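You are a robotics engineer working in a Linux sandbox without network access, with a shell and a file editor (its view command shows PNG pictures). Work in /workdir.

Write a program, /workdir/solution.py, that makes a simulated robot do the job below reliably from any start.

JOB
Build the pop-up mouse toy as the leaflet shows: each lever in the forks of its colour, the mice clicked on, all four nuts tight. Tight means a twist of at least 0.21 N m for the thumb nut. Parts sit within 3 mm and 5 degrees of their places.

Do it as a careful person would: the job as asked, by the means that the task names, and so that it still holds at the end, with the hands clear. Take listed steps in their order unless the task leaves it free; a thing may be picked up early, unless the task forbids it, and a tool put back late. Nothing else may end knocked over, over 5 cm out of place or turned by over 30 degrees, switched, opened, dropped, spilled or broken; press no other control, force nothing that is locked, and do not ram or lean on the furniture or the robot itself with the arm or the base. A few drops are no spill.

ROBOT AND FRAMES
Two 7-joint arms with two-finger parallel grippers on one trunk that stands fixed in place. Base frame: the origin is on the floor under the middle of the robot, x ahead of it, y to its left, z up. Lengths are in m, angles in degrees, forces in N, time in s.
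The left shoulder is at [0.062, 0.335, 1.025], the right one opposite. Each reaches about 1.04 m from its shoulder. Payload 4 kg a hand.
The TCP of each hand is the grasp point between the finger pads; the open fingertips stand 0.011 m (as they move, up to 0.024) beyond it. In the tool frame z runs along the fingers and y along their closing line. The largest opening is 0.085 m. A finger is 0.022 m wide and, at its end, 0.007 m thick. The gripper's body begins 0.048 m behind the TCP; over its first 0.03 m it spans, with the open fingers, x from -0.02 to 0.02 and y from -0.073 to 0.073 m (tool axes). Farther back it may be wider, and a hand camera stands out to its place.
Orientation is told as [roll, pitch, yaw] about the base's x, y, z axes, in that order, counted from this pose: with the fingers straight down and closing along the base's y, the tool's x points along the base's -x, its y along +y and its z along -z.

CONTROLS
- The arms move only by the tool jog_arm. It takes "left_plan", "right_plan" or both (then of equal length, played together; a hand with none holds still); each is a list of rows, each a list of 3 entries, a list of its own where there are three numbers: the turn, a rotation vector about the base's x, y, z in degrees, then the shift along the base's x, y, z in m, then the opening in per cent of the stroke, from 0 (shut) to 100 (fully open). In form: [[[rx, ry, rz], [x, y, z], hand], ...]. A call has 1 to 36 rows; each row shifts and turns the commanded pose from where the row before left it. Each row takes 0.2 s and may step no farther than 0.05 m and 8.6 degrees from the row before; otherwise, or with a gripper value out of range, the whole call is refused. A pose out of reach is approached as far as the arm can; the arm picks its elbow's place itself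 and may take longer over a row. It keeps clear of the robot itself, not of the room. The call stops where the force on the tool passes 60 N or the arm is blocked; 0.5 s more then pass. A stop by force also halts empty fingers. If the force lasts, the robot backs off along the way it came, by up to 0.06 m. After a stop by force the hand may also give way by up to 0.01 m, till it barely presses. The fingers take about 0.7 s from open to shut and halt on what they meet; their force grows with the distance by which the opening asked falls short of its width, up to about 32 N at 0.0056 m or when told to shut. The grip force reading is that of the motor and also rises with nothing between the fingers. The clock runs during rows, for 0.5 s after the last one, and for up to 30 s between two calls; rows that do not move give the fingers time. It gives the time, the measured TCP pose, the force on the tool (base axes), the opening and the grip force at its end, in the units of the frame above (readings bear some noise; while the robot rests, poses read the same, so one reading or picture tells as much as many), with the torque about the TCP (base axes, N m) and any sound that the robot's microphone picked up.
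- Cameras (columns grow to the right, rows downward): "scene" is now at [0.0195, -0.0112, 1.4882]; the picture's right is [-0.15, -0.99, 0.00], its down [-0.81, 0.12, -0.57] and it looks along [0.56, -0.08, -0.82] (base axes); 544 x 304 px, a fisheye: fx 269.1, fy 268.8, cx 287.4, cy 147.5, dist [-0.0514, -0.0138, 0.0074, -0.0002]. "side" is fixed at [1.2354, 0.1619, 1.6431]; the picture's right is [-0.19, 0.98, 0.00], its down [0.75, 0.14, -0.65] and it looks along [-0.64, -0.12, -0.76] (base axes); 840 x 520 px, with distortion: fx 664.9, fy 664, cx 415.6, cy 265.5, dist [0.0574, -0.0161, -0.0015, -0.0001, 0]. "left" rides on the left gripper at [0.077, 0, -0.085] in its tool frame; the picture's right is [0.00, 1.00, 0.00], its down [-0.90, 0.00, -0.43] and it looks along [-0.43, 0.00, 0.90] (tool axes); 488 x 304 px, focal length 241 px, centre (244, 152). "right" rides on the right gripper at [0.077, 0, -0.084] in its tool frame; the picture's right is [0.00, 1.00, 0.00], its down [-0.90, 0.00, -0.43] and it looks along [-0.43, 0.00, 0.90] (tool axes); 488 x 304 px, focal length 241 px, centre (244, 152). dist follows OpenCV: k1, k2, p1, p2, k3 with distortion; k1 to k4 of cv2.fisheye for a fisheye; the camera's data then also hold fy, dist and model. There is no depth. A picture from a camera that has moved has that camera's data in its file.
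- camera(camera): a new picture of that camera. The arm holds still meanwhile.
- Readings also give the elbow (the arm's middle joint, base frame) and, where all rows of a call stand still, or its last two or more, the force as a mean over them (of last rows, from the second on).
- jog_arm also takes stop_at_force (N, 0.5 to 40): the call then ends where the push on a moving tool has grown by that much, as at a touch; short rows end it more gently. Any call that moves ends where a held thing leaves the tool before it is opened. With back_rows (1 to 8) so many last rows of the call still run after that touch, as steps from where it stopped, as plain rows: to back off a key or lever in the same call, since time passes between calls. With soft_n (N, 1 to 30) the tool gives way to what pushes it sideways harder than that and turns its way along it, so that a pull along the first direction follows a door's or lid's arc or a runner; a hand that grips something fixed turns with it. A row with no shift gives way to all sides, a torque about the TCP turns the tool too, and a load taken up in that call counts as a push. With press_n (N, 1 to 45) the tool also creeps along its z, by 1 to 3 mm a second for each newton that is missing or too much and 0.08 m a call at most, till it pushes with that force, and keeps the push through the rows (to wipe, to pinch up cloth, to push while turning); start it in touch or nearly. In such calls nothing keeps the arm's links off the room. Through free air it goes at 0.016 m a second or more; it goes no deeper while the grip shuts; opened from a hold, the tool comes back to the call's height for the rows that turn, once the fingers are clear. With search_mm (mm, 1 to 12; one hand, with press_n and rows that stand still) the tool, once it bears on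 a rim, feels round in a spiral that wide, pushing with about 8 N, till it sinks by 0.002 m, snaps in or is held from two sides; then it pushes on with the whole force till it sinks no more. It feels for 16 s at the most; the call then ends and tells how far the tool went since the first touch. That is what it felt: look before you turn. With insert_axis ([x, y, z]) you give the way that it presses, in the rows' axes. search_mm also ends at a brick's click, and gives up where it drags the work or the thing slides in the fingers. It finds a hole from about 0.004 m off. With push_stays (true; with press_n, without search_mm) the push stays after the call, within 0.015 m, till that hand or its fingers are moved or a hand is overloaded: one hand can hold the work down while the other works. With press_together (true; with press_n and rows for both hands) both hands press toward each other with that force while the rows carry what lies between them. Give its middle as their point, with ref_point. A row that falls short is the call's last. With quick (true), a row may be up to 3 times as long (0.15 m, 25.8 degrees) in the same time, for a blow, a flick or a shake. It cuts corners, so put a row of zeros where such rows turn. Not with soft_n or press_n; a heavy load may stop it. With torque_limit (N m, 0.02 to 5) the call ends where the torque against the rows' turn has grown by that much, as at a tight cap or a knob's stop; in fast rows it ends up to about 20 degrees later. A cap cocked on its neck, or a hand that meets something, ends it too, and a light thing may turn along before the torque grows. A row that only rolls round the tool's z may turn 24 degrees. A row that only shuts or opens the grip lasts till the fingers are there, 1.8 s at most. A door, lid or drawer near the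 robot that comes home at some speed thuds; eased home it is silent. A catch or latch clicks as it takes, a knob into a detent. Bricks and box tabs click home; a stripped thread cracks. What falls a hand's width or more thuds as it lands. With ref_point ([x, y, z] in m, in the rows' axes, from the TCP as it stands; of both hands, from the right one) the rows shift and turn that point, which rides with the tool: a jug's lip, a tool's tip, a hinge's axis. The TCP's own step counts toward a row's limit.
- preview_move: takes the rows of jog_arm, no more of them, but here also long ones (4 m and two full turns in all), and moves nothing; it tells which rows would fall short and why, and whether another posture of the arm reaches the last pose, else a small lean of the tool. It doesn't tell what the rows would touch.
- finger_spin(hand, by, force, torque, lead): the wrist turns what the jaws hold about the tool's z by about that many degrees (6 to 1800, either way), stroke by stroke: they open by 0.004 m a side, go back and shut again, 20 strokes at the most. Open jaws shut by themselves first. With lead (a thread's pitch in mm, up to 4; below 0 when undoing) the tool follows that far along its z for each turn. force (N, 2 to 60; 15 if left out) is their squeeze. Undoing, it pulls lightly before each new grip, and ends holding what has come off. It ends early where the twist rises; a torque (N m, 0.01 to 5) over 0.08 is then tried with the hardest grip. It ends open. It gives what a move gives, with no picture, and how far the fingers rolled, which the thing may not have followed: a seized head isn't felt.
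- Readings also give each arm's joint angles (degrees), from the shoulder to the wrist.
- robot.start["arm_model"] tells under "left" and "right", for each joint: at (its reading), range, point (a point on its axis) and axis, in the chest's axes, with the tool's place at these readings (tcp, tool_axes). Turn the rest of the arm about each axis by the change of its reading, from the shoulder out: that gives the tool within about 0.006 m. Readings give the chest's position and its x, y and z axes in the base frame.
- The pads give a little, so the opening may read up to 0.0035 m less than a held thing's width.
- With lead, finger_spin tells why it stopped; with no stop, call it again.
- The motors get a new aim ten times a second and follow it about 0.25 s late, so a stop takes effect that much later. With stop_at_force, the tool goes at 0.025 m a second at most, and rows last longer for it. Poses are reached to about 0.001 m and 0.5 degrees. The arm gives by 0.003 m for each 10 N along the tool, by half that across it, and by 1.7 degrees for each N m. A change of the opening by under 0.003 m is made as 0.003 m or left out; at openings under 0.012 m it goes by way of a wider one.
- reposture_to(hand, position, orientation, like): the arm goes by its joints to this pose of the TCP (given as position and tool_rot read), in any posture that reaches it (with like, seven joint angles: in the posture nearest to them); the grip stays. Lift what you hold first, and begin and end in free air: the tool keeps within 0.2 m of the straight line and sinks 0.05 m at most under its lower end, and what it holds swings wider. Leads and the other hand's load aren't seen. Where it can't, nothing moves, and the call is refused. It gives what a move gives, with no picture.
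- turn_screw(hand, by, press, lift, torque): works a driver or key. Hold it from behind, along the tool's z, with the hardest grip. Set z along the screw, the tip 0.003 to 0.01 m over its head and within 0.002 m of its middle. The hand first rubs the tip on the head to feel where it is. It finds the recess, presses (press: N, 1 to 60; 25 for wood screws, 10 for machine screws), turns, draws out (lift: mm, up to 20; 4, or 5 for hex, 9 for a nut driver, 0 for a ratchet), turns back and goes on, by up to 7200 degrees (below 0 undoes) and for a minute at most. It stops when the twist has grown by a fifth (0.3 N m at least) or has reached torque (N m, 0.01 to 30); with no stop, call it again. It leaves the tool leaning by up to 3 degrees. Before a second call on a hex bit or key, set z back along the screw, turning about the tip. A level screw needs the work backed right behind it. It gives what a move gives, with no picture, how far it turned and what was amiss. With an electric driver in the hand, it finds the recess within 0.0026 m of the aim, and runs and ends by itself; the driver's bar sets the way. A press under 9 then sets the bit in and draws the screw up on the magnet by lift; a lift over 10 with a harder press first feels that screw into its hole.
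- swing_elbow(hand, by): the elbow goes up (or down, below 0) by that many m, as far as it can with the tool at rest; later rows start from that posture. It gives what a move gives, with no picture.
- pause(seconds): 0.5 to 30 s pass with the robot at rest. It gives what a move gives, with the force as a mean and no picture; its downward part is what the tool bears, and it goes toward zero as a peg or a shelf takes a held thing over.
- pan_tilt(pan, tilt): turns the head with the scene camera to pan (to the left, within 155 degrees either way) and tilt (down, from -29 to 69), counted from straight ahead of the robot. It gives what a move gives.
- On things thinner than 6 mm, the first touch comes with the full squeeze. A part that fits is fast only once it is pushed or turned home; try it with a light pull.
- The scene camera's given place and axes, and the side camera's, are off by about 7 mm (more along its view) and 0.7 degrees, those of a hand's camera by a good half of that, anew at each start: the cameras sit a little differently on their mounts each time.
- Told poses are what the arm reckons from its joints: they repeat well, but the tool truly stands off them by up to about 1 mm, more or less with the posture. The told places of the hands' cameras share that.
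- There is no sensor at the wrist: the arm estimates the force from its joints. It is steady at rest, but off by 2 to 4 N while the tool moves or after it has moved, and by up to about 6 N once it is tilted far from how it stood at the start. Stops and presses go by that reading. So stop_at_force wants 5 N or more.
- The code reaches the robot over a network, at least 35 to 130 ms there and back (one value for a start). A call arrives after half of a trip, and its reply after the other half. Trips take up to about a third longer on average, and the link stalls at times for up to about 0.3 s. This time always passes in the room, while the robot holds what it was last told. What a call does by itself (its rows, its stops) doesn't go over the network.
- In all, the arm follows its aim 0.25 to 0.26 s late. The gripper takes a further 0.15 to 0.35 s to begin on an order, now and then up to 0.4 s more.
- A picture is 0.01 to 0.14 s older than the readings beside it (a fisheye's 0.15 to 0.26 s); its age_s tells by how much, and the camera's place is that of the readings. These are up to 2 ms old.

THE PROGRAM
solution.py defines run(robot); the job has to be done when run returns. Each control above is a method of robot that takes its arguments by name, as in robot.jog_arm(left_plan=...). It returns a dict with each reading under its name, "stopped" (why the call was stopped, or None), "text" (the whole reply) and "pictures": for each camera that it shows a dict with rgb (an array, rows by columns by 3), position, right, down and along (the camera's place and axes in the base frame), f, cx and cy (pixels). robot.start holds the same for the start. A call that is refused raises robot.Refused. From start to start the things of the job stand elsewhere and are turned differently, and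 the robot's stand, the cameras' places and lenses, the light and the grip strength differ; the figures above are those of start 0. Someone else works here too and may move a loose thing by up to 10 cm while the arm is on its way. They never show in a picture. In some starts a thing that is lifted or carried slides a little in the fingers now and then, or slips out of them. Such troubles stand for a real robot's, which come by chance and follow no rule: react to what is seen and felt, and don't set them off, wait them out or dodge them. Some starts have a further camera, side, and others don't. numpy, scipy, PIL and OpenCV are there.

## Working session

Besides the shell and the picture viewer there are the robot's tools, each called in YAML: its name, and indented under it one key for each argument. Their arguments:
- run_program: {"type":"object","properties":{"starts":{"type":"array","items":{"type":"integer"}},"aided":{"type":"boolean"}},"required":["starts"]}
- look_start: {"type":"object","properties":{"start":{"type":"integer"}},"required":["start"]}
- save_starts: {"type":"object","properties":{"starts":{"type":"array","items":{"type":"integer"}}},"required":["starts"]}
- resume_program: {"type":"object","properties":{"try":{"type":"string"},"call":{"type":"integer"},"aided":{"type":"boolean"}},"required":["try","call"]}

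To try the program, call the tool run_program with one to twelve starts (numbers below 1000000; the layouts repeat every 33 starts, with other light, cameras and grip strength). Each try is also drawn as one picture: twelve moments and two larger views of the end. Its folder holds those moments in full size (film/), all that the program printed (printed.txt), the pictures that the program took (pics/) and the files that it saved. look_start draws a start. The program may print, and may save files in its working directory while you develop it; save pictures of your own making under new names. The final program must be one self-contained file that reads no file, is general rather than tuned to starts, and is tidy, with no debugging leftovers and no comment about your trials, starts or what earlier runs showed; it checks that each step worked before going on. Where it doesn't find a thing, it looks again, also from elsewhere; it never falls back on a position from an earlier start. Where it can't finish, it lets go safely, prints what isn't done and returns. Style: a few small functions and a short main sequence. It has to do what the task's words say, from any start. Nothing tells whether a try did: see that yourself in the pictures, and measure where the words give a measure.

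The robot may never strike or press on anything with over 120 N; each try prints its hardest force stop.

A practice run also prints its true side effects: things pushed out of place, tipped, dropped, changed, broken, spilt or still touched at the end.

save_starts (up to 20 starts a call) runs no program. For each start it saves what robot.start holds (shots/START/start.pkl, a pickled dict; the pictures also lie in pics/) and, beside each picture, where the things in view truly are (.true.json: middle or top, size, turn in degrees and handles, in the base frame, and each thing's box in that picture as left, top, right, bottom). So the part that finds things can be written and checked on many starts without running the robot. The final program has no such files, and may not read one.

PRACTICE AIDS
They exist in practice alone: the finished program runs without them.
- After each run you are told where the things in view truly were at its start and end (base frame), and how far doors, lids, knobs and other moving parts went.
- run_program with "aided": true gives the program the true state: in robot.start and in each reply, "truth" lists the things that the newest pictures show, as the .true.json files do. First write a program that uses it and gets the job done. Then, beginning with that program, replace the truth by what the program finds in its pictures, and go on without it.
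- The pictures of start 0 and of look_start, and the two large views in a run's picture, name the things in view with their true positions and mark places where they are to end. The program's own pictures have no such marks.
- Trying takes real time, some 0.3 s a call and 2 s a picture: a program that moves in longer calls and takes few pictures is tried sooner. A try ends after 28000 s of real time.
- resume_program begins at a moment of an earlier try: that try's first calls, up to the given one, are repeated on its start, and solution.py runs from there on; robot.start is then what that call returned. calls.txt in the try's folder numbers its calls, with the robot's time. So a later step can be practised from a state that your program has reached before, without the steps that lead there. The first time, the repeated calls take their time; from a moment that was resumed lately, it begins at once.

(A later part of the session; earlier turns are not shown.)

```bash
cd /workdir && cat src/f_bench* 
```

```text
# ---------------------------------------------------------------- the bench: what is where, and how to get at it
class Bench:
    def __init__(self, robot):
        self.arms = [Arm(robot, "left"), Arm(robot, "right")]
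        self.base, self.trays, self.leaflet = None, [], []
        self.loose, self.seated = [], {}
        self.clutter = None
        self.slide = np.zeros(3)  # how far the base has yet to be drawn
        self.shunned = []  # tool poses at which something went wrong
        self.mirages = []  # places at which a close look found nothing
        self.viewpoints = cycle([mm(0, 0, 0), mm(-60, 50, 0), mm(-30, -50, 0), mm(-80, 0, 20)])

    @property
    def things(self):
        return [*self.leaflet, *self.trays, *filter(None, [self.base]), *self.seated.values(), *self.loose]

    @property
    def guises(self):
        """What the base may look like by now."""
        return (TOY,) if LID in self.seated else (BASE, TOY)

    def screens(self, thing, view):
        return screens([t for t in self.things if t is not thing], thing.shape, thing.pose, [view])

    def use(self, arm):
        for other in self.arms:
            if other is not arm:
                other.park()
        if arm.flipped:
            arm.straighten()

    def set_base(self, T):
        for thing in [*self.seated.values(), *(t for t in self.loose if t.fast)]:
            thing.pose = T @ inv(self.base.pose) @ thing.pose
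        self.base = Thing(BASE, T)

    def survey(self):
        """Looks over the whole table and finds all that is not yet built in."""
        views, shift = [], next(self.viewpoints)
        for arm in self.arms:
            self.use(arm)
            views += arm.sweep(shift)
        top, before = Map(views, (0.34, -0.7), (1.02, 0.7), self.mirages), self.things
        self.loose = [t for t in self.loose if t.fast]

        def find(kind, count, known):
            return top.find(kind, count, known, [t.pose for t in before if t.kind is kind and t not in known])

        self.leaflet = find(LEAFLET, 1, []) or self.leaflet
        for leaflet in self.leaflet:
            leaflet.shape = LEAFLET_ROOM
        trays = find(RACK, 1, []) or self.trays[:1]
        self.trays = trays + (find(TRAY, 1, trays) or self.trays[1:])
        fitted = [t for t in self.seated.values() if t.kind is not BOARD]
        bases = next(filter(None, (top.find(kind, 1, self.leaflet + fitted, [t.pose for t in before if t is self.base]) for kind in self.guises)), [])
        if not bases or [tray.kind for tray in self.trays] != [RACK, TRAY]:
            self.trays = []
            raise Mishap("the base or a tray is not to be seen")
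        self.set_base(bases[0].pose)
        for kind in (BOARD, *LEVERS, NUT, SPACER, MOUSE):
            count = sum(seat.kind is kind for seat in SEATS) - sum(t.kind is kind for t in self.things)
            self.loose += find(kind, count, self.things) if count else []
        self.clutter = cKDTree(top.clutter(self.things))

    def floor(self, points):
        """The height of what lies under the points: the table, a tray, the base or the fitted board."""
        def over(slab):
            return (np.abs(moved(inv(slab.pose), points)[..., :2]) < slab.shape.hulls[0].max_bound[:2]).all(-1)

        heights = [5 * over(tray) for tray in self.trays] + [14 * over(self.base)]
        if LID in self.seated:
            heights.append(78 * over(self.seated[LID]) * (points[..., 2] > TABLE + 0.07))
        return TABLE + np.max(heights, 0) * MM

    def obstacles(self, *without):
        return cKDTree(np.vstack([t.cloud for t in self.things if t not in without]))

    def clearance(self, T, opening, obstacles):
        """How far the hand at this pose stays from the table and the obstacles."""
        solid = hand_solid(round(opening))
        corners = moved(T, solid.corners)
        points = moved(inv(T), obstacles.data[obstacles.query_ball_point(moved(T, (0, 0, -0.07)), 0.15)])
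        close = points[(np.abs(points[:, 1]) < 0.085) & (points[:, 2] < 0.035)]
        return min((corners[:, 2] - self.floor(corners)).min() + 2 * MM, solid.distance(close).min(initial=0.02))

    def risk(self, T, opening, obstacles):
        """The cost of the hand's nearness to things at this pose."""
        room = self.clearance(T, opening, obstacles)
        if room < 1.5 * MM:
            return np.inf
        shunned = sum(norm((T - S)[:3, 3]) < 0.015 and norm(turn_between(T, S)) < 25 for S in self.shunned)
        near_clutter = self.clutter.query(moved(T, hand_solid(opening).corners))[0].min() < 0.008
        return max(6 - room / MM, 0) ** 2 / 8 + 2 * shunned + 2 * near_clutter

    def site(self):
        """Points over the ground that the toy needs, on its way and at its end."""
        ground = moved(self.base.pose, box(np.linspace(-105, 69, 19), np.linspace(-120, 120, 25), [0]))
        return cKDTree(np.vstack([ground + k * self.slide for k in (0, 0.5, 1)])[:, :2])

    def outside(self, points):
        """How far the points lie outside the ground that the trays span."""
        sides = ConvexHull(np.vstack([moved(t.pose, t.shape.corners)[:, :2] for t in self.trays])).equations
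        return (points[..., :2] @ sides[:, :2].T + sides[:, 2]).max(-1)

    def stops(self, part, attitudes):
        """Free poses in which a part can be set down for a while."""
        spots = box(range(340, 1020, 4), range(-700, 700, 4), [0])
        points = self.obstacles(part).data
        busy = cKDTree(points[points[:, 2] > TABLE + 8 * MM, :2])
        room = np.min([busy.query(spots[:, :2], distance_upper_bound=0.05)[0].clip(0, 0.05), self.site().query(spots[:, :2])[0] - 0.02,
                       0.02 - self.outside(spots)], 0)
        free, poses = spots[room > 0.015], []
        for T in (part.kind.resting(turn @ A, np.zeros(3)) for A in attitudes for turn in circle(30)):
            cells = (free[:, None, :2] + moved(T, part.shape.cloud[::len(part.shape.cloud) // 40])[:, :2] - spots[0, :2]) / (4 * MM)
            least = sample(room.reshape(170, 350).astype(np.float32), cells[..., ::-1]).min(1)
            merit = np.where(least > 0.012, least.clip(0, 0.035) - 0.05 * free[:, 0], -np.inf)
            for _ in range(12):
                if np.isfinite(merit.max(initial=-np.inf)):
                    spot = free[merit.argmax()]
                    merit[norm(free - spot, axis=1) < 0.05] = -np.inf
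                    poses.append(shifted(T, spot + UP * self.floor(spot)))
        return poses

    def plan(self, part, goals=None, lean=60, direct=False):
        """The first move of the cheapest chain that takes a part to one of the goals, or else upright to any free spot."""
        kind, obstacles = part.kind, self.obstacles(part)
        starts, upright, lying = stances(part), [], []
        if tumbled(part):
            rolls = [a for a in (roll_of(part) - 45, roll_of(part) + 45) if abs(wrap(a)) < abs(roll_of(part)) - 20]
            upright = [shifted(T, UP * 7 * MM) for T in self.stops(part, [pose(x=a) for a in rolls])]
        elif not direct and kind is not BOARD:
            upright = self.stops(part, [pose()])
            lying = self.stops(part, [aim for aim, _ in starts]) if part.tilt > 45 and kind not in LEVERS else []
        stops, ends = (upright + lying, goals) if goals else (lying, upright)
        nodes = np.array([aim for aim, _ in starts] + stops + ends)
        first, last = len(starts), len(starts) + len(stops)
        tools, rough = nodes[:, None] @ kind.tools, np.array([hold.rough for hold in kind.holds])
        cost = np.array([arm.effort(tools) for arm in self.arms]) + rough
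        cost[:, angle(tools[..., :3, 2], -UP) > np.where(np.arange(len(nodes)) < last, 56, lean)[:, None]] = np.inf
        cost[:, last:, rough > 0] += np.inf if goals else 0
        cost[:, :first] += [norm((tools[:first] - arm.aim)[..., :3, :], axis=(-1, -2)) / 3 for arm in self.arms]
        cost[:, :first] += np.array([norm(turn_between(aim, part.pose)) / 20 * (kind in LEVERS) for aim, _ in starts])[:, None]
        checked = set()
        while True:
            chain = cheapest_chain(cost, first, last)
            if not chain and direct:
                raise Mishap(f"no way to grip the {kind.name}")
            if not chain:
                return self.shove(part, obstacles)
            fresh = {(node, hold) for _, start, end, hold in chain for node in (start, end)} - checked
            if not fresh:
                arm, start, end, hold = chain[0]
                return Move(self.arms[arm], kind.holds[hold].width, tools[start, hold], starts[start][1], nodes[end], tools[end, hold], end >= last)
            for node, hold in fresh:
                cost[:, node, hold] += self.risk(tools[node, hold], kind.holds[hold].width + 6, obstacles)
            checked |= fresh

    def in_the_open(self, part, obstacles):
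        """Whether some hand has room to grip a part."""
        tools = stances(part)[0][0] @ part.kind.tools
        easy = (np.min([arm.effort(tools) for arm in self.arms], 0) < 8) & (angle(tools[:, :3, 2], -UP) < 50)
        return any(self.risk(tools[k], part.kind.holds[k].width + 6, obstacles) < 1 for k in np.flatnonzero(easy))

    def shove(self, part, obstacles):
        """A push with the shut fingers that takes a hemmed-in part into the open."""
        def room(shift):
            return walls.query((cloud + shift)[:, :2])[0].min()

        def trouble(push):
            cramped = sum(max(0.005 - room(k * push), 0) for k in (0.25, 0.5, 0.75)) + max(0.016 - room(push), 0)
            return norm(push) / 6 + cramped + max(self.outside(part.middle + push), 0) / 6

        cloud = part.cloud
        bottom, top = cloud[:, 2].min(), cloud[:, 2].max()
        walls = cKDTree(obstacles.data[obstacles.data[:, 2] > bottom + 4 * MM, :2])
        pushes = [moved(turn, mm(length, 0, 0)) for turn in circle(15) for length in (12, 18, 26, 36, 50, 65, 85)]
        for push in sorted(pushes, key=trouble):
            way, target = unit(push), shifted(part.pose, push)
            if min(room(k * push) for k in np.linspace(0.3, 1, 8)) < min(room(0), 2 * MM) or not self.in_the_open(Thing(part.kind, target), obstacles):
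                continue
            behind = part.middle - way * (((part.middle - cloud) @ way).max() + 0.011)
            for z, lean, side, arm in product(np.arange(bottom + 3 * MM, top - 5 * MM, 2 * MM), (0, 15, -15, 30, -30), (90, -90), self.arms):
                path = [hand(np.r_[behind[:2], z] + k * (push + 0.004 * way), heading(way) + side, lean) @ pose(mm(0, 0, -fingertip(0)))
                        for k in np.linspace(0, 1, 5)]
                if arm.effort(np.array(path), 0.05).max() < 5 and all(self.risk(T, 0, obstacles) < 2 for T in path):
                    return Move(arm, 0, path[0], part.pose, target, path[-1], False)
        raise Mishap(f"no way to move the {part.kind.name}")


Move = namedtuple("Move", "arm width pick held target put final")


def cheapest_chain(cost, first, last, toll=5.0):
    """Moves (arm, from, to, hold) from a node before first to one from last on; cost is by arm, node and hold."""
    togo = np.where(np.arange(cost.shape[1]) < last, np.inf, 0)
    for _ in range(4):
        put = cost + togo[:, None]
        pick = cost + put.min(1)[:, None]
        togo[first:last] = pick[:, first:last].min((0, 2)) + toll
    chain, node = [], pick[:, :first].min((0, 2)).argmin()
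    while node < last and np.isfinite(pick[:, node].min()):
        arm, hold = np.unravel_index(pick[:, node].argmin(), pick[:, node].shape)
        chain.append((arm, node, put[arm, :, hold].argmin(), hold))
        node = chain[-1][2]
    return chain


def roll_of(part):
    return np.degrees(np.arctan2(part.pose[2, 1], part.pose[2, 2]))


def tumbled(part):
    """Whether it is a lever on its side or back, which has to be tipped over its edge."""
    return part.kind in LEVERS and abs(roll_of(part)) > 70


def stances(part):
    """Pairs of poses: one to aim a grip at, and the one that the part has once the fingers have shut."""
    T, kind = part.pose, part.kind
    if kind in LEVERS:
        roll = (roll_of(part) + 45) % 90 - 45 if tumbled(part) else roll_of(part)
        return [(P, P) for P in (T @ pose(x=-np.clip(roll, -most, most)) for most in ((0, 10, 20, 30) if abs(roll) > 3 else (3,)))]
    if kind is MOUSE and part.tilt > 30:
        waist = pose(moved(T, mm(0, 0, 5.5)), z=heading(T[:3, 2]), y=part.tilt)  # set down 25 degrees short of upright, it rights itself
        return [(waist @ pose(y=-25) @ pose(mm(0, 0, -10)), waist @ pose(mm(0, 0, -5.5)))]
    if kind in (SPACER, NUT) and part.tilt > 45:
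        ends = [pose(T[:3, 3], z=heading(end), y=angle(end, UP)) for end in (T[:3, 2], -T[:3, 2])]
        return [(P @ pose(mm(0, 0, 9), y=-5) @ pose(mm(0, 0, -9)), P) for P in ends]
    return [(T, T)]
```

```bash
cd /workdir && cat src/g_job* 
```

```text
# ---------------------------------------------------------------- looking closely
def levelled(T):
    return pose(T[:3, 3], z=heading(T[:3, 0]))


def see_base(bench, view):
    """Finds the base anew in a close view."""
    guess = levelled(bench.base.pose)
    guess[2, 3] = TABLE
    guesses = [turned(guess, UP * turn, view.tool[:3, 3]) for turn in (0, -2.5, 2.5)]
    for kind in bench.guises:
        others = [t for t in bench.screens(bench.base, view) if kind is BASE or t.kind is not BOARD]
        seen = settle(kind, guesses, [view], others, play=2, lift=0.4)
        if seen.score > SURE:
            return bench.set_base(seen.pose)
    raise Mishap("the base has moved")


def see_stud(bench, arm, seat, view):
    """Places the base by the tip of one stud, since the board has play on them."""
    guess = bench.base.pose @ pose(seat.pose[:3, 3] * [1, 1, 0])
    seen = fit(STUD_TIP, guess, [view], (0.7, 0.7, 0.02, 0.02, 0.02, 0.02), [arm.held], (2, 1.5, 1.2))
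    bench.set_base(shifted(bench.base.pose, (seen - guess)[:3, 3]))


def see_loose(bench, part, view):
    """A part as a close view shows it, set flat on its floor if it is near that."""
    kind, others = part.kind, bench.screens(part, view)
    floor, bottom = bench.floor(part.middle), part.cloud[:, 2].min()
    ground = np.r_[part.middle[:2], floor if bottom < floor + 7 * MM else bottom]
    seen = settle(kind, [part.pose] + [kind.resting(T, ground) for T in kind.attitudes if kind is MOUSE], [view], others, lift=1)
    level = seen.tilt < 9 and kind not in LEVERS
    flat = kind.resting(levelled(seen.pose) if level else seen.pose, np.r_[seen.middle[:2], bench.floor(seen.middle)])
    drop, sight = (moved(flat, kind.shape.middle) - seen.middle)[2], seen.middle - view.eye
    if abs(drop) > 5 * MM:
        return seen
    flat = fit(kind.shape, shifted(flat, sight * [1, 1, 0] * drop / sight[2]), [view], (3, 3, 0.1, 0.3, 0.3, 5), others, (2, 1.5, 1.2))
    return Thing(kind, flat, seen.score)


def see_fitted(bench, part, seat, view):
    """A part on its seat: quite home, unless a higher or crooked pose fits the view clearly better."""
    see_base(bench, view)
    kind, home, others = part.kind, nearest(seat_poses(bench, seat), part.pose), bench.screens(part, view)
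    snug = settle(kind, [home], [view], others, play=0.8, lift=0.05, tilt=0.3)
    guesses = [shifted(home, UP * k * seat.entry) for k in (0, 0.5, 1)]
    proud = settle(kind, guesses, [view], others, play=1.2, lift=1.5, tilt=4 if kind in LEVERS else 1)
    return snug if snug.score > proud.score - 0.05 else proud


def see_part(bench, part, view):
    seat = seat_of(bench, part)
    seen = see_fitted(bench, part, seat, view) if seat else see_loose(bench, part, view)
    if seen.score < SURE:
        part.fast = False
        bench.mirages += [] if seat else [part.middle]
        raise Mishap(f"the {part.kind.name} is not where it was")
    part.pose = seen.pose


def see_held(arm, view):
    """Measures how the part sits in the fingers: as it was gripped, unless another pose fits the view clearly better."""
    def seen(T, pitch):
        T = fit(part.shape, T, [view], (1, 0.5, 1, pitch / 2, pitch, 4 if part.kind is MOUSE else 0.7), about=about, axes=tool[:3, :3])
        return Thing(part.kind, T, likeness(part.shape, T, [view])[0])

    part, tool = arm.held, arm.tool
    about = moved(tool, mm(0, 0, 18))
    spins = (0, -10, 10, -20, 20, -30, 30) if part.kind is MOUSE else (0,)
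    starts = [shifted(turned(part.pose @ pose(z=spin), tool[:3, 1] * pitch, about), -UP * sag * MM)
              for sag, pitch, spin in product((0, 3, 6), (0, -6, 6), spins)]
    kept, slid = seen(part.pose, 0.4), max((seen(T, 1.5) for T in starts), key=lambda thing: thing.score)
    doubt = 0.03 + 3 * norm(slid.middle - kept.middle)
    held = kept if kept.score > slid.score - doubt else slid
    if held.score < 0.8 * SURE:
        raise Mishap(f"the {part.kind.name} sits askew in the fingers")
    part.pose, arm.hold = held.pose, inv(held.pose) @ tool


def see_mounted(bench, part, seat, view):
    """Measures how a part lies in the play of its seat."""
    local = inv(bench.base.pose) @ part.pose
    guess = bench.base.pose @ pose(np.r_[local[:2, 3], seat.pose[2, 3]], z=heading(local[:3, 0]))
    part.pose = fit(part.shape, guess, [view], (1, 1, 0.02, 0.02, 0.02, 2), bench.screens(part, view), (2, 1.5, 1.2), axes=guess[:3, :3])


# ---------------------------------------------------------------- taking and setting down
def perch(bench, arm, T):
    """A pose over T from which the open hand can look without touching anything."""
    obstacles = bench.obstacles()
    for height in np.arange(0.05, 0.15, 0.01):
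        P = arm.raised(T, height)
        if bench.clearance(P, 85, obstacles) > 0.012 - 1e-6 or height > 0.135:
            return P


def elbow_room(bench, part, T, width):
    """The opening with which the fingers pass a part and keep off its neighbours."""
    obstacles = bench.obstacles(part)
    room = min(bench.clearance(T, width + 6, obstacles), 3 * MM) - 0.3 * MM
    openings = range(width + 6, width + (7 if part is bench.base else 15), 2)
    return max(opening for opening in openings if bench.clearance(T, opening, obstacles) > room)


def approach(bench, part, *wishes):
    """Looks at a part from over the place of the grip, until the planned move holds good."""
    move = bench.plan(part, *wishes)
    for looks in range(4):
        arm, aimed = move.arm, move.pick
        bench.use(arm)
        arm.opening = 85
        bench.shunned.append(aimed)
        arm.travel(perch(bench, arm, aimed))
        bench.shunned.pop()
        if looks < 3:
            see_part(bench, part, arm.look())
            move = bench.plan(part, *wishes)
        if move.arm is arm and norm((move.pick - aimed)[:3, 3]) < 0.025 and norm(turn_between(aimed, move.pick)) < 35:
            return move


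def descend(bench, arm, part, T, opening):
    """Brings the fingers down beside a part."""
    bench.shunned.append(T)
    arm.opening = opening
    arm.move(arm.raised(T, max((arm.aim - T)[2, 3], 0.03)), rest=3)
    arm.move(shifted(T, UP * 0.025), step=0.02)
    if arm.move(T, step=0.004, stop_at_force=7):
        if arm.over(T) > 3 * MM:
            raise Mishap(f"the fingers met something beside the {part.kind.name}")
        arm.rise(1.5 * MM)


def grip(bench, arm, part, T, width):
    arm.width = width
    descend(bench, arm, part, T, elbow_room(bench, part, T, width))
    arm.set_opening(0)
    if not -5 < arm.gap - width < 3.5:
        raise Mishap(f"the fingers missed the {part.kind.name}")
    bench.shunned.pop()


def nudge(bench, arm, part, move):
    descend(bench, arm, part, move.pick, 0)
    arm.move(move.put, step=0.003, stop_at_force=7)
    arm.move(shifted(arm.aim, 3 * MM * unit((move.pick - move.put)[:3, 3])))
    arm.rise(0.035)
    part.pose = move.target


def carry(arm, T):
    arm.travel(T)
    if arm.gap < arm.width - 6:
        raise Mishap(f"the {arm.held.kind.name} slipped out")


def let_go(bench, arm):
    part, arm.held = arm.held, None
    arm.set_opening(elbow_room(bench, part, arm.tool, arm.width))
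    back = arm.aim @ pose(mm(0, 0, -12))
    arm.follow([[back], [arm.raised(back, 0.023)]], step=0.012, rest=1)


def set_down(bench, arm, target, T):
    """Sets the held part on a free spot, with the tool near T."""
    part = arm.held
    T = shifted(T, UP * (bench.floor(target[:3, 3]) + 0.3 * MM - arm.lowest(T, arm.width + 4)))
    carry(arm, arm.raised(T, 0.03))
    if arm.move(T, step=0.003, stop_at_force=6):
        arm.rise(1 * MM)
    let_go(bench, arm)
    if angle(target[:3, 2], UP) < 20:
        part.pose = target


def fetch(bench, part, *wishes):
    """Takes a part with a hold that suits a goal; first frees it, or changes the hold on the table, if need be."""
    for _ in range(7):
        move = approach(bench, part, *wishes)
        arm = move.arm
        if not move.width:
            nudge(bench, arm, part, move)
            continue
        grip(bench, arm, part, move.pick, move.width)
        arm.held, arm.hold, arm.origin, arm.clicked = part, inv(move.held) @ move.pick, move.pick, False
        if move.final:
            return move
        set_down(bench, arm, move.target, move.put)
    raise Mishap(f"the {part.kind.name} does not come right")


def put_aside(bench, part):
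    move = fetch(bench, part)
    set_down(bench, move.arm, move.target, move.put)
    if part.tilt > 20:
        raise Mishap(f"the {part.kind.name} has been tipped over and is to be found anew")


# ---------------------------------------------------------------- the steps of the leaflet
TORQUE = 0.3  # N m, for the nuts
FEELERS = [moved(turn, mm(r, 0, 0)) for r, step in ((0, 360), (1.1, 60), (2.1, 30), (3.1, 30)) for turn in circle(step)]


def nearest(poses, T):
    return min(poses, key=lambda P: norm(P - T))


def seat_poses(bench, seat):
    place = bench.seated[seat.on].pose @ inv(seat.on.pose) if seat.on in bench.seated else bench.base.pose
    return [place @ seat.pose @ turn for turn in seat.turns]


def misfit(bench, part, seat):
    """How far a part is from its seat: across and up (m), and turned (degrees)."""
    off = inv(nearest(seat_poses(bench, seat), part.pose)) @ part.pose
    lean = angle(off[:3, 2], UP)
    return norm(off[:2, 3]), off[2, 3], min(lean, 180 - lean) if seat.kind in (SPACER, NUT) else norm(turn_between(np.eye(4), off))


def seat_of(bench, part):
    """The free seat on which a part is already, if not yet home."""
    for seat in SEATS:
        if seat.kind is part.kind and seat not in bench.seated and part.tilt < 25:
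            across, up, _ = misfit(bench, part, seat)
            if across < (0.015 if part.fast else 0.006) and -0.007 < up < seat.entry + 0.004:
                return seat


def make_room(bench):
    """Clears the toy's ground, and draws the base near enough for the hands to stand upright over its studs."""
    def reached(shift):
        def easy(seat, arms):
            tools = np.array([shifted(T, shift + UP * seat.entry) for T in seat_poses(bench, seat)])[:, None] @ seat.kind.tools
            tools = tools[angle(tools[..., :3, 2], -UP) < 3]
            return min(arm.effort(tools, 0.035).min() for arm in arms) < 1.8
        return bench.seated or all(easy(seat, bench.arms) for seat in STEPS[4]) and easy(LID, bench.arms[1:])

    shifts = [mm(-x, 0, 0) for x in (0, *range(10, 190, 5))]
    bench.slide = next((shift for shift in shifts if reached(shift + mm(8, 0, 0) * shift.any())), shifts[-1])
    for part in sorted(bench.loose, key=lambda part: -part.middle[2]):
        near = bench.site().query(part.cloud[:, :2])[0].min() < (0.004 if part.kind in LEVERS else 0.018)
        behind = moved(inv(bench.base.pose), part.middle)[0] > 0.07 and bench.slide[0] < -0.02
        if near and not behind and part.kind is not BOARD and not seat_of(bench, part):
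            put_aside(bench, part)
    if bench.slide.any():
        draw_base(bench)


def draw_base(bench):
    move = bench.plan(bench.base, [shifted(bench.base.pose, bench.slide)], direct=True)
    arm, hold = move.arm, inv(bench.base.pose) @ move.pick
    bench.use(arm)
    arm.opening = 85
    arm.travel(arm.aloft(move.pick))
    see_base(bench, arm.look())
    grip(bench, arm, bench.base, bench.base.pose @ hold, move.width)
    arm.move(shifted(arm.aim, bench.slide), step=0.008, rest=1, loaded=True)
    arm.move(arm.tool, rest=1, loaded=True)
    bench.set_base(levelled(arm.tool @ inv(hold)))
    arm.set_opening(move.width + 6)
    arm.move(arm.aloft(arm.aim), step=0.02)
    arm.set_opening(85)
    see_base(bench, arm.look())
    bench.slide = np.zeros(3)


def line_up(bench, arm, seat, target):
    """Brings the held part over its seat by sight; gives the tool's pose for the seated part."""
    carry(arm, arm.aloft(shifted(target @ arm.hold, UP * seat.hover)))
    for _ in range(3):
        view = arm.look()
        see_held(arm, view)
        see_base(bench, view)
        if seat.on:
            see_mounted(bench, bench.seated[seat.on], seat.on, view)
        if seat.kind is NUT:
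            see_stud(bench, arm, seat, view)
        T = nearest(seat_poses(bench, seat), target) @ arm.hold
        hover = shifted(T, UP * seat.hover)
        if norm((hover - arm.tool)[:3, 3]) < 0.012:
            break
        if arm.move(hover, step=0.02, rest=1):
            raise Mishap(f"the {seat.name} was lost over its seat")
    return T


def lower(arm, seat, T):
    """Lowers the held part into its seat; where it catches at the mouth, feels round for the way in."""
    for offset in FEELERS:
        arm.move(shifted(T, offset + UP * (seat.entry + 0.004)), step=0.01, rest=1)
        arm.move(shifted(T, offset + UP * max(seat.entry - 0.02, -2 * MM)), step=0.0015, stop_at_force=6)
        if arm.gap < arm.width - 6:
            raise Mishap(f"the {seat.name} slipped out")
        if arm.over(T) < seat.bite:
            return shifted(T, offset)
    raise Mishap(f"the {seat.name} does not go in")


def slide_home(bench, arm, seat, T):
    """Slides a part down its seat; where it sticks, a little aside and harder."""
    for force, offset in zip(range(7, 28, 3), FEELERS):
        if arm.over(T) > 2 * MM:
            arm.move(shifted(T, 0.7 * offset + UP * (arm.over(T) + MM)))
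            arm.move(shifted(T, 0.7 * offset - UP * MM), step=0.003, stop_at_force=force)
    arm.move(arm.tool, loaded=True)
    let_go(bench, arm)


def click_home(bench, arm, seat, T):
    """Pushes a mouse on until it clicks; what the grip cannot push, the shut fingertips do."""
    part = arm.held
    arm.move(shifted(T, UP * arm.over(T)), step=0.002, rest=1)
    if not part.fast:
        arm.press(T, 35, 3 * MM)
    nose = moved(T @ inv(arm.hold), mm(0, 0, 27.5))
    let_go(bench, arm)
    if not part.fast and not arm.clicked:
        T = shifted(T, nose - moved(T, mm(0, 0, fingertip(0))))
        arm.set_opening(0)
        arm.move(shifted(T, UP * 0.012), step=0.01, rest=1)
        arm.press(T, 47, 4 * MM)
        part.fast = abs(arm.over(T)) < 2.5 * MM
        arm.rise(3 * MM)
        arm.set_opening(30)
        arm.rise(0.01)
    part.fast |= arm.clicked


def screw_home(bench, arm, seat, T):
    """Spins a nut down until it is tight. The strokes may drag the base a little."""
    def spin(by, **limit):
        stopped = arm.call("finger_spin", hand=arm.side, by=by, lead=1.25 * np.sign(by), **limit)
        arm.aim = arm.tool
        return stopped or ""

    part, start = arm.held, arm.tool
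    if part.fast:
        spin(-540)
    for _ in range(6):
        stopped = spin(1800, torque=TORQUE)
        if stopped:
            break
        if arm.over(T) < 2 * MM:
            arm.rise(2 * MM - arm.over(T))
    part.fast, arm.held = "torque" in stopped, None
    bench.set_base(shifted(bench.base.pose, (arm.tool - start)[:3, 3] * [1, 1, 0]))
    arm.set_opening(arm.width + 12)
    arm.rise(0.035)


def inspect(bench, arm, part, seat):
    """Looks at a part that was just fitted; tells whether it sits as it should."""
    part.pose = nearest(seat_poses(bench, seat), part.pose)
    arm.opening = 85
    arm.move(perch(bench, arm, shifted(arm.aim, -UP * 0.035)), rest=3)
    see_part(bench, part, arm.look())
    across, up, turn = misfit(bench, part, seat)
    return max(across, up) < 3 * MM and turn < 3.5 and (part.fast or part.kind not in (MOUSE, NUT))


def build(bench, seat, finish):
    """Brings a part of the right kind to a seat and fits it there."""
    parts = [part for part in bench.loose if part.kind is seat.kind]
    if not parts:
        raise Mishap(f"no {seat.kind.name} is to be seen")
    part = min(parts, key=lambda part: norm(part.middle - moved(bench.base.pose, seat.pose[:3, 3])))
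    if tumbled(part) or part.kind is MOUSE and part.tilt > 30:
        put_aside(bench, part)
    for _ in range(3):
        goals = seat_poses(bench, seat)
        mending = part.kind in (MOUSE, SPACER, NUT) and seat_of(bench, part) is seat
        if mending:
            part.pose = shifted(levelled(part.pose), UP * max(-misfit(bench, part, seat)[1], 0))
        move = fetch(bench, part, [nearest(goals, part.pose)] if mending else goals, seat.lean, mending)
        arm, T = move.arm, move.put
        if not mending:
            T = lower(arm, seat, line_up(bench, arm, seat, move.target))
        arm.origin = None
        finish(bench, arm, seat, T)
        if inspect(bench, arm, part, seat):
            bench.loose.remove(part)
            bench.seated[seat] = part
            return
    raise Mishap(f"the {seat.name} does not sit right")


def assemble(bench):
    make_room(bench)
    for step, finish in zip(STEPS, (slide_home, click_home, slide_home, slide_home, screw_home)):
        for seat in step:
            if seat not in bench.seated:
                build(bench, seat, finish)


def clear_hands(bench):
    """Puts back what a hand still carries, and takes both hands home."""
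    for arm in sorted(bench.arms, key=lambda arm: -norm(arm.aim - arm.home)):
        origin, arm.origin = arm.origin, None
        if arm.held and origin is not None and arm.gap > arm.width - 6:
            with suppress(Mishap):
                set_down(bench, arm, origin @ inv(arm.hold), origin)
        arm.held = None
        arm.set_opening(max(arm.opening, arm.gap + 6))
        arm.straighten()


def run(robot):
    bench, setbacks = Bench(robot), Counter()
    while len(bench.seated) < len(SEATS) and setbacks[len(bench.seated)] < 8:
        try:
            clear_hands(bench)
            bench.survey()
            assemble(bench)
        except (Mishap, robot.Refused) as trouble:
            setbacks[len(bench.seated)] += 1
            print(f"Looking over the table again: {trouble}.")
    clear_hands(bench)
    undone = [seat.name for seat in SEATS if seat not in bench.seated]
    print("Not fitted: " + ", ".join(undone) if undone else "The toy is built.")
```

```bash
cd /workdir && cat dev/s2.py dev/lib.py dev/hooks.py dev/build.sh dev/sh.sh; ls dev runs
```

```text
# offline check of the close looks against the truth:  s2.py held|part RUN...
from rec import *
import lib
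def err(part,tr):
    c=[t for t in tr if t['name']==tname(part.kind)]
    if not c: return None
    t=min(c,key=lambda t:norm(np.array(t['centre'])-part.middle)); e=(part.middle-t['centre'])*1000
    if norm(e)>25: return None
    return np.r_[e,wrap(heading(part.pose[:3,0])-90-t['yaw']) if part.kind not in(NUT,SPACER,BOARD) and t['tilt']<20 else 0,part.tilt-t['tilt']]
mode=sys.argv[1]; E={}
for run in sys.argv[2:]:
    r=Run(run); log=open(r.dir+'/log.txt').read()
    for c in sorted(r.looks):
        e=r.looks[c]
        if (e[6] is not None)!=(mode=='held'): continue
        b,arm,v=r.look(c); tr=r.truth(c)
        part=arm.held or min(b.loose,key=lambda p:norm(p.middle-moved(arm.tool,mm(0,0,20))+UP*.05),default=None)
        if part is None or norm((part.middle-arm.tool[:3,3])[:2])>.06: continue
        e0=err(part,tr); seat=None
        try:
            if mode=='held': see_held(arm,v)
            else:
                seat=seat_of(b,part)
                if seat: part.pose=nearest(seat_poses(b,seat),part.pose)
                see_part(b,part,v)
        except Mishap as m: print(run[-3:],c,part.kind.name,m,e0,flush=True); continue
        x=err(part,tr)
        if x is None: continue
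        k=part.kind.name.split()[-1]+('/seat' if seat else ''); E.setdefault(k,[]).append(x)
        mf=misfit(b,part,seat) if seat else (0,0,0)
        if np.abs(x[:3]).max()>2 or np.abs(x[3:]).max()>3 or max(mf[:2])>.0025 or mf[2]>3: print(run[-3:],c,k,'tilt %.0f'%part.tilt,x,'before',e0,np.array(mf)*[1000,1000,1] if seat else '',flush=True)
for k,x in E.items(): print(k,len(x),'rms',np.sqrt(np.mean(np.square(x),0)),'max',np.abs(x).max(0))
import sys,pickle,glob,time,json,os
sys.path.insert(0,'/workdir/dev')
for _f in sorted(glob.glob('/workdir/src/[a-z]_*.py')): exec(compile(open(_f).read(),_f,'exec'))
np.set_printoptions(suppress=True,linewidth=200,precision=2)
from tab import truth
from ortho import stack
SURV=[100,101,104,107,110,119,122,123,125,128,129,131]
def toolof(c): T=np.eye(4); T[:3,:3]=c['tR']; T[:3,3]=c['tp']; return T
def survey_views(s):
    S,st=pickle.load(open(f'/workdir/runs/008_start{s}/shots.pkl','rb')); V=[]; F={}
    for a in('left','right'):
        P=[c for c in S if c['arm']==a]; F[a]=calibrate(P,[toolof(c) for c in P])
        for c in P: v=View(c,camera_frame(c)@F[a][0],F[a][1],toolof(c),85); v.arm=a; V.append(v)
    return V,F
def six(T): return np.r_[T[:3,3]*1000,Rotation.from_matrix(T[:3,:3]).as_euler('xyz',degrees=True)]
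def draw(view,items,z=3,pad=8,box_=None):
    qs=[];cs=[]
    for shape,T in items:
        P,n=view.outline(shape,T); q=view.project(P); way,w=view.nearest_edges(q,n,1.5); qs.append(q); cs.append((abs(way)<.8)&(w>.3))
    q=np.vstack(qs); ok=np.concatenate(cs)
    if not len(q): return np.zeros((10,10,3),np.uint8)
    lo=np.maximum(q.min(0)-pad,0).astype(int); hi=(q.max(0)+pad).astype(int)
    if box_: lo,hi=np.array(box_[:2]),np.array(box_[2:])
    I=cv2.resize(view.rgb[lo[1]:hi[1],lo[0]:hi[0],::-1].astype(np.uint8),None,fx=z,fy=z,interpolation=cv2.INTER_CUBIC)
    for p,o in zip((q-lo+.5)*z,ok): cv2.circle(I,(int(p[0]),int(p[1])),1 if z>2 else 0,(0,255,0) if o else (255,0,255),-1)
    return I
def tname(kind): return {'base':'toy base','mouse':'mouse head','spacer':'wooden spacer','board':'cheese board','nut':'thumb nut'}.get(kind.name,kind.name.replace('lever','paddle lever') if kind in LEVERS else None)
def tmatch(kind,p,tr):
    c=[t for t in tr if t['name']==tname(kind)]
    if not c: return None,9
    t=min(c,key=lambda t:norm(np.array(t['centre'])[:2]-p[:2])); return t,norm(np.array(t['centre'])[:2]-p[:2])
def tilt(T): return angle(T[:3,2],UP)


# ======================= development hooks (not in the final program)
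import pickle, base64, time, traceback, sys
import ctypes, glob, os
for _l in glob.glob(os.path.dirname(np.__file__) + '/../numpy.libs/*openblas*'): ctypes.CDLL(_l).scipy_openblas_set_num_threads64_(1)
cv2.setNumThreads(1)
_LOG = open('log.txt', 'w'); _REC = []; _N = dict(call=0, pic=0, t=0.0, truth=None); _STATES = {}
_KINDS = {k.name: k for k in [BASE, *LEVERS, MOUSE, SPACER, BOARD, NUT, RACK, TRAY, LEAFLET]}
_SEATS = {s.name: s for st in STEPS for s in st}
def _log(*a): print(*a, file=_LOG, flush=True)
def _f(v, n=1): return '[' + ' '.join(f'{x:.{n}f}' for x in v) + ']'
def _six(T): return _f(np.r_[T[:3, 3] * 1000, Rotation.from_matrix(T[:3, :3]).as_euler('xyz', degrees=True)])
class _Proxy:
    def __init__(s, r): s.r = r; s.start = r.start; s.Refused = r.Refused
    def __getattr__(s, name):
        def f(**o):
            _N['call'] += 1
            try: r = getattr(s.r, name)(**o)
            except s.r.Refused as e: _log(f"  #{_N['call']} {name} REFUSED {e}"); raise
            _N['t'] = r.get('t', _N['t'])
            if name == 'camera':
                _N['pic'] += 1; _N['truth'] = r.get('truth'); _REC.append(('pic', _N['call'], {k: v for k, v in r['pictures'][o['camera']].items() if k != 'rgb'}, r.get('truth')))
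                return r
            side = o.get('hand') or ('left' if 'left_plan' in o else 'right'); plan = o.get(side + '_plan')
            op = {k: v for k, v in o.items() if not k.endswith('_plan') and k not in ('hand', 'position', 'orientation', 'like')}
            txt = ' | '.join(l for l in r['text'].split('\n') if l.strip() and not l.startswith(('left_', 'right_', 't:', 'chest', 'head', 'truth', 'stopped in', 'left joints', 'right joints')))[:400]
            _log(f"  #{_N['call']} t{_N['t']:.0f} {name[:6]} {side[0]} {len(plan) if plan else ''} {op or ''} p{_f(np.array(r[side+'_position'])*1000)} r{_f(r[side+'_tool_rot'])} F{_f(r[side+'_wrist_force'])} M{_f(r[side+'_moment'],2)} g{r[side+'_finger_gap']*1000:.1f} q{_f(r[side+'_joint angles'],0)} {('STOP ' + str(r['stopped']).replace(': the force on the tool changed by as much as was asked', ' touch').replace('stopped in ', '').split('; the commanded')[0]) if r['stopped'] else ''} {txt}")
            return r
        return f
def _snap(b):
    return dict(things=[(t.kind.name, t.pose.copy(), next((s.name for s, p in b.seated.items() if p is t), None)) for t in b.things],
                arms=[(a.fix, a.gains, a.aim.copy(), a.opening, a.reading if False else None) for a in b.arms], slide=b.slide.copy(), call=_N['call'])
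def _restore(b, st, clutter=None):
    b.leaflet, b.trays, b.loose, b.seated = [], [], [], {}
    for n, T, seat in st['things']:
        t = Thing(_KINDS[n], T)
        if t.kind is LEAFLET: t.shape = LEAFLET_ROOM; b.leaflet.append(t)
        elif t.kind in (RACK, TRAY): b.trays.append(t)
        elif t.kind is BASE: b.base = t
        elif seat: b.seated[_SEATS[seat]] = t; t.fast = t.kind in (MOUSE, NUT)
        else: b.loose.append(t)
    for a, (fix, gains, aim, opening, _) in zip(b.arms, st['arms']): a.fix, a.gains, a.aim, a.opening = fix, gains, aim, opening
    b.slide = st['slide']; b.clutter = cKDTree(np.zeros((1, 3)) if clutter is None or not len(clutter) else clutter)
def _vs(thing):
    n = {'base': 'toy base', 'mouse': 'mouse head', 'spacer': 'wooden spacer', 'board': 'cheese board', 'nut': 'thumb nut'}.get(thing.kind.name, thing.kind.name.replace('lever', 'paddle lever'))
    c = [t for t in _N['truth'] or [] if t['name'] == n]
    if not c: return ''
    t = min(c, key=lambda t: norm(np.array(t['centre']) - thing.middle))
    return f"err{_f((thing.middle - t['centre']) * 1000)} yaw{wrap(heading(thing.pose[:3, 0]) - 90 - t['yaw']):.1f} tilt {angle(thing.pose[:3, 2], UP):.1f}/{t['tilt']}"
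_B = [None]
def _wrap(name, before=None, after=None, owner=None):
    f = getattr(owner, name) if owner else globals()[name]
    def g(*a, **k):
        x = before(*a, **k) if before else None; t0 = time.process_time()
        try: r = f(*a, **k)
        except Mishap as e: _log(f'!! {name}: {type(e).__name__} {e}'); raise
        if after: after(r, x, time.process_time() - t0, *a, **k)
        return r
    setattr(owner, name, g) if owner else globals().__setitem__(name, g)
def _d(A, B): return f"d{_f((B - A)[:3, 3] * 1000)}{_f(turn_between(A, B))}"
_wrap('__init__', after=lambda r, x, dt, b, robot: _B.__setitem__(0, b), owner=Bench)
_wrap('look', after=lambda v, x, dt, a: _REC.append(('look', _N['call'], a.side, a.tool, a.gap, _snap(_B[0]), a.held and _B[0].things.index(a.held), a.hold)), owner=Arm)
_wrap('view', after=lambda v, x, dt, a, p, tool: _REC.append(('view', _N['call'], a.side, tool, a.gap, v.frame, a.gains, list(p['position']))), owner=Arm)
_wrap('survey', before=lambda b: _log('== survey'), after=lambda r, x, dt, b: _log(f'survey {dt:.0f}s', '; '.join(f'{t.kind.name} {t.score:.2f} {_six(t.pose)}' for t in b.things)), owner=Bench)
_wrap('plan', after=lambda m, x, dt, b, part, *a, **k: _log(f"plan {dt:.1f}s {part.kind.name} {m.arm.side} w{m.width} pick {_six(m.pick)} lean {angle(m.pick[:3,2],-UP):.0f} put {_six(m.put)} lean {angle(m.put[:3,2],-UP):.0f} final {m.final}"), owner=Bench)
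_wrap('settle', after=lambda r, x, dt, kind, g, views, *a, **k: len(views) == 1 and _log(f'    settle {kind.name} {r.score:.2f} {dt:.1f}s'))
_wrap('see_base', before=lambda b, v: b.base.pose, after=lambda r, x, dt, b, v: _log(f'see_base {_six(b.base.pose)} {_d(x, b.base.pose)} {_vs(b.base)}'))
_wrap('see_part', before=lambda b, p, v: p.pose, after=lambda r, x, dt, b, p, v: _log(f'see_part {p.kind.name} {_six(p.pose)} {_d(x, p.pose)} {_vs(p)}'))
_wrap('see_held', before=lambda a, v: a.held.pose, after=lambda r, x, dt, a, v: _log(f'see_held {_six(a.held.pose)} {_d(x, a.held.pose)} score {likeness(a.held.shape, a.held.pose, [v])[0]:.2f} {_vs(a.held)}'))
_wrap('see_stud', before=lambda b, *a: b.base.pose, after=lambda r, x, dt, b, *a: _log(f'see_stud {_d(x, b.base.pose)}'))
_wrap('misfit', after=lambda r, x, dt, b, p, s: sys._getframe(2).f_code.co_name == 'inspect' and _log(f'misfit {s.name} {_six(inv(b.base.pose @ s.pose) @ p.pose)} across {r[0]*1000:.1f} up {r[1]*1000:.1f} turn {r[2]:.1f} fast {p.fast} {_vs(p)}'))
_wrap('inspect', after=lambda r, x, dt, b, a, p, s: _log(f'inspect {s.name} {r}'))
_wrap('see_mounted', after=lambda r, x, dt, b, p, s, v: _log(f'see_mounted {s.name} {_six(inv(b.base.pose @ s.pose) @ p.pose)} {_vs(p)}'))
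_wrap('over', after=lambda r, x, dt, a, T: _N.get('over') != _N['call'] and (_N.__setitem__('over', _N['call']), sys._getframe(2).f_code.co_name != 'press' and _log(f'over {a.held and a.held.kind.name} {_f((a.tool - T)[:3, 3] * 1000)}')), owner=Arm)
def _mark(b, name):
    _STATES[_N['call']] = (_snap(b), b.clutter.data); _log(f"== {name} (state at call {_N['call']}, t{_N['t']:.0f})")
_wrap('build', before=lambda b, s, *a: _mark(b, s.name))
_wrap('make_room', before=lambda b: _mark(b, 'make_room'))
for _n in ('clear_hands', 'approach', 'nudge', 'grip', 'set_down', 'line_up', 'let_go', 'draw_base', 'lower', 'slide_home', 'click_home', 'screw_home'): _wrap(_n, before=lambda *a, _n=_n, **k: _log('-', _n))
_run = run
def run(robot):
    try:
        if RESUME:
            st, cl, lk = pickle.loads(base64.b64decode(RESUME)); _N['call'] = st['call']
            b = Bench(_Proxy(robot)); _restore(b, st, cl)
            rd = robot.pause(seconds=0.5); _N['call'] += 1
            for a in b.arms:
                a.reading = rd
                if lk and a.side == lk[0] and lk[3] is not None: a.held, a.hold, a.width, a.origin = b.things[lk[3]], lk[4], round(lk[2]), None
            resume(b)
        else: _run(_Proxy(robot))
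    except BaseException: _log(traceback.format_exc()); print(traceback.format_exc()[-200:])
    finally: pickle.dump((_REC, _STATES), open('rec.pkl', 'wb')); _log(f"END t{_N['t']:.0f} calls {_N['call']} pics {_N['pic']} cpu {time.process_time():.0f}")
def resume(bench):
    global Bench
    cls = Bench; Bench = lambda robot: bench
    ch, sv = clear_hands, cls.survey
    def once(b): globals()['clear_hands'] = ch
    def once2(): del bench.survey
    globals()['clear_hands'] = once; bench.survey = once2
    _run(bench.arms[0].robot)
#!/bin/bash
# build.sh [final | RUNDIR CALL] [extra.py]
cd /workdir; cat src/[a-z]_*.py > solution.py
if [ "$1" != final ]; then
  cat dev/hooks.py >> solution.py
  if [ -n "$2" ]; then python -c "
import pickle,base64,sys
rec,sts=pickle.load(open('$1/rec.pkl','rb')); lk={e[1]:e for e in rec if e[0]=='look'}
st=(*sts[$2],None) if $2 in sts else (lk[$2][5],None,(lk[$2][2],lk[$2][3],lk[$2][4],lk[$2][6],lk[$2][7]))
print('RESUME=',base64.b64encode(pickle.dumps(st)))" >> solution.py; else echo 'RESUME=None' >> solution.py; fi
  [ -n "$3" ] && cat $3 >> solution.py
fi
python -m py_compile solution.py && wc -l solution.py
#!/bin/bash
# sh.sh RUN [from] : log without the plain moves
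W=400 /workdir/dev/lg.sh "$1" "${2:-==}" | sed 's/ q\[[^]]*\]//; s/ M\[[^]]*\]//; s/{.stop_at_force.: \([0-9]*\)}/f\1/; s/jog_ar //; s/; the commanded pose.*//' | grep -v '^    settle' | awk '!/^  #/ || /STOP|heard|REFUSED|finger/ || ENVIRON["A"]' | cut -c1-${W:-200}
dev:
ba.py
base.py
bias.py
bias2.py
build.sh
cal2.npy
cal2b.npy
crop.py
fing.py
fingE.npy
fingW.npy
hooks.py
lg.sh
lib.py
m1.py
m2.py
measure.py
mont.py
old_geom.py
ortho.py
plot.py
q1.py
q2.py
q3.py
q4.py
q5.py
q6.py
q7.py
q8.py
q9.py
r1.py
r2.py
r3.py
r4.py
rec.py
refine.py
s1.py
s2.py
sh.sh
surv.py
tab.py
up.py
world100.pkl
world101.pkl
world104.pkl
world107.pkl
world110.pkl
world119.pkl
world122.pkl
world123.pkl
world125.pkl
world128.pkl
world129.pkl
world131.pkl
worldx.pkl

runs:
002_start1
004_start0
005_start2
006_start30
007_start99
008_start100
008_start101
008_start104
008_start107
008_start110
008_start119
008_start122
008_start123
008_start125
008_start128
008_start129
008_start131
009_start101
010_start101
011_start100
011_start101
011_start104
012_start104
013_start104
014_start101
015_start101
016_start132
016_start133
016_start134
016_start135
016_start136
016_start137
017_start132
017_start134
017_start137
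```

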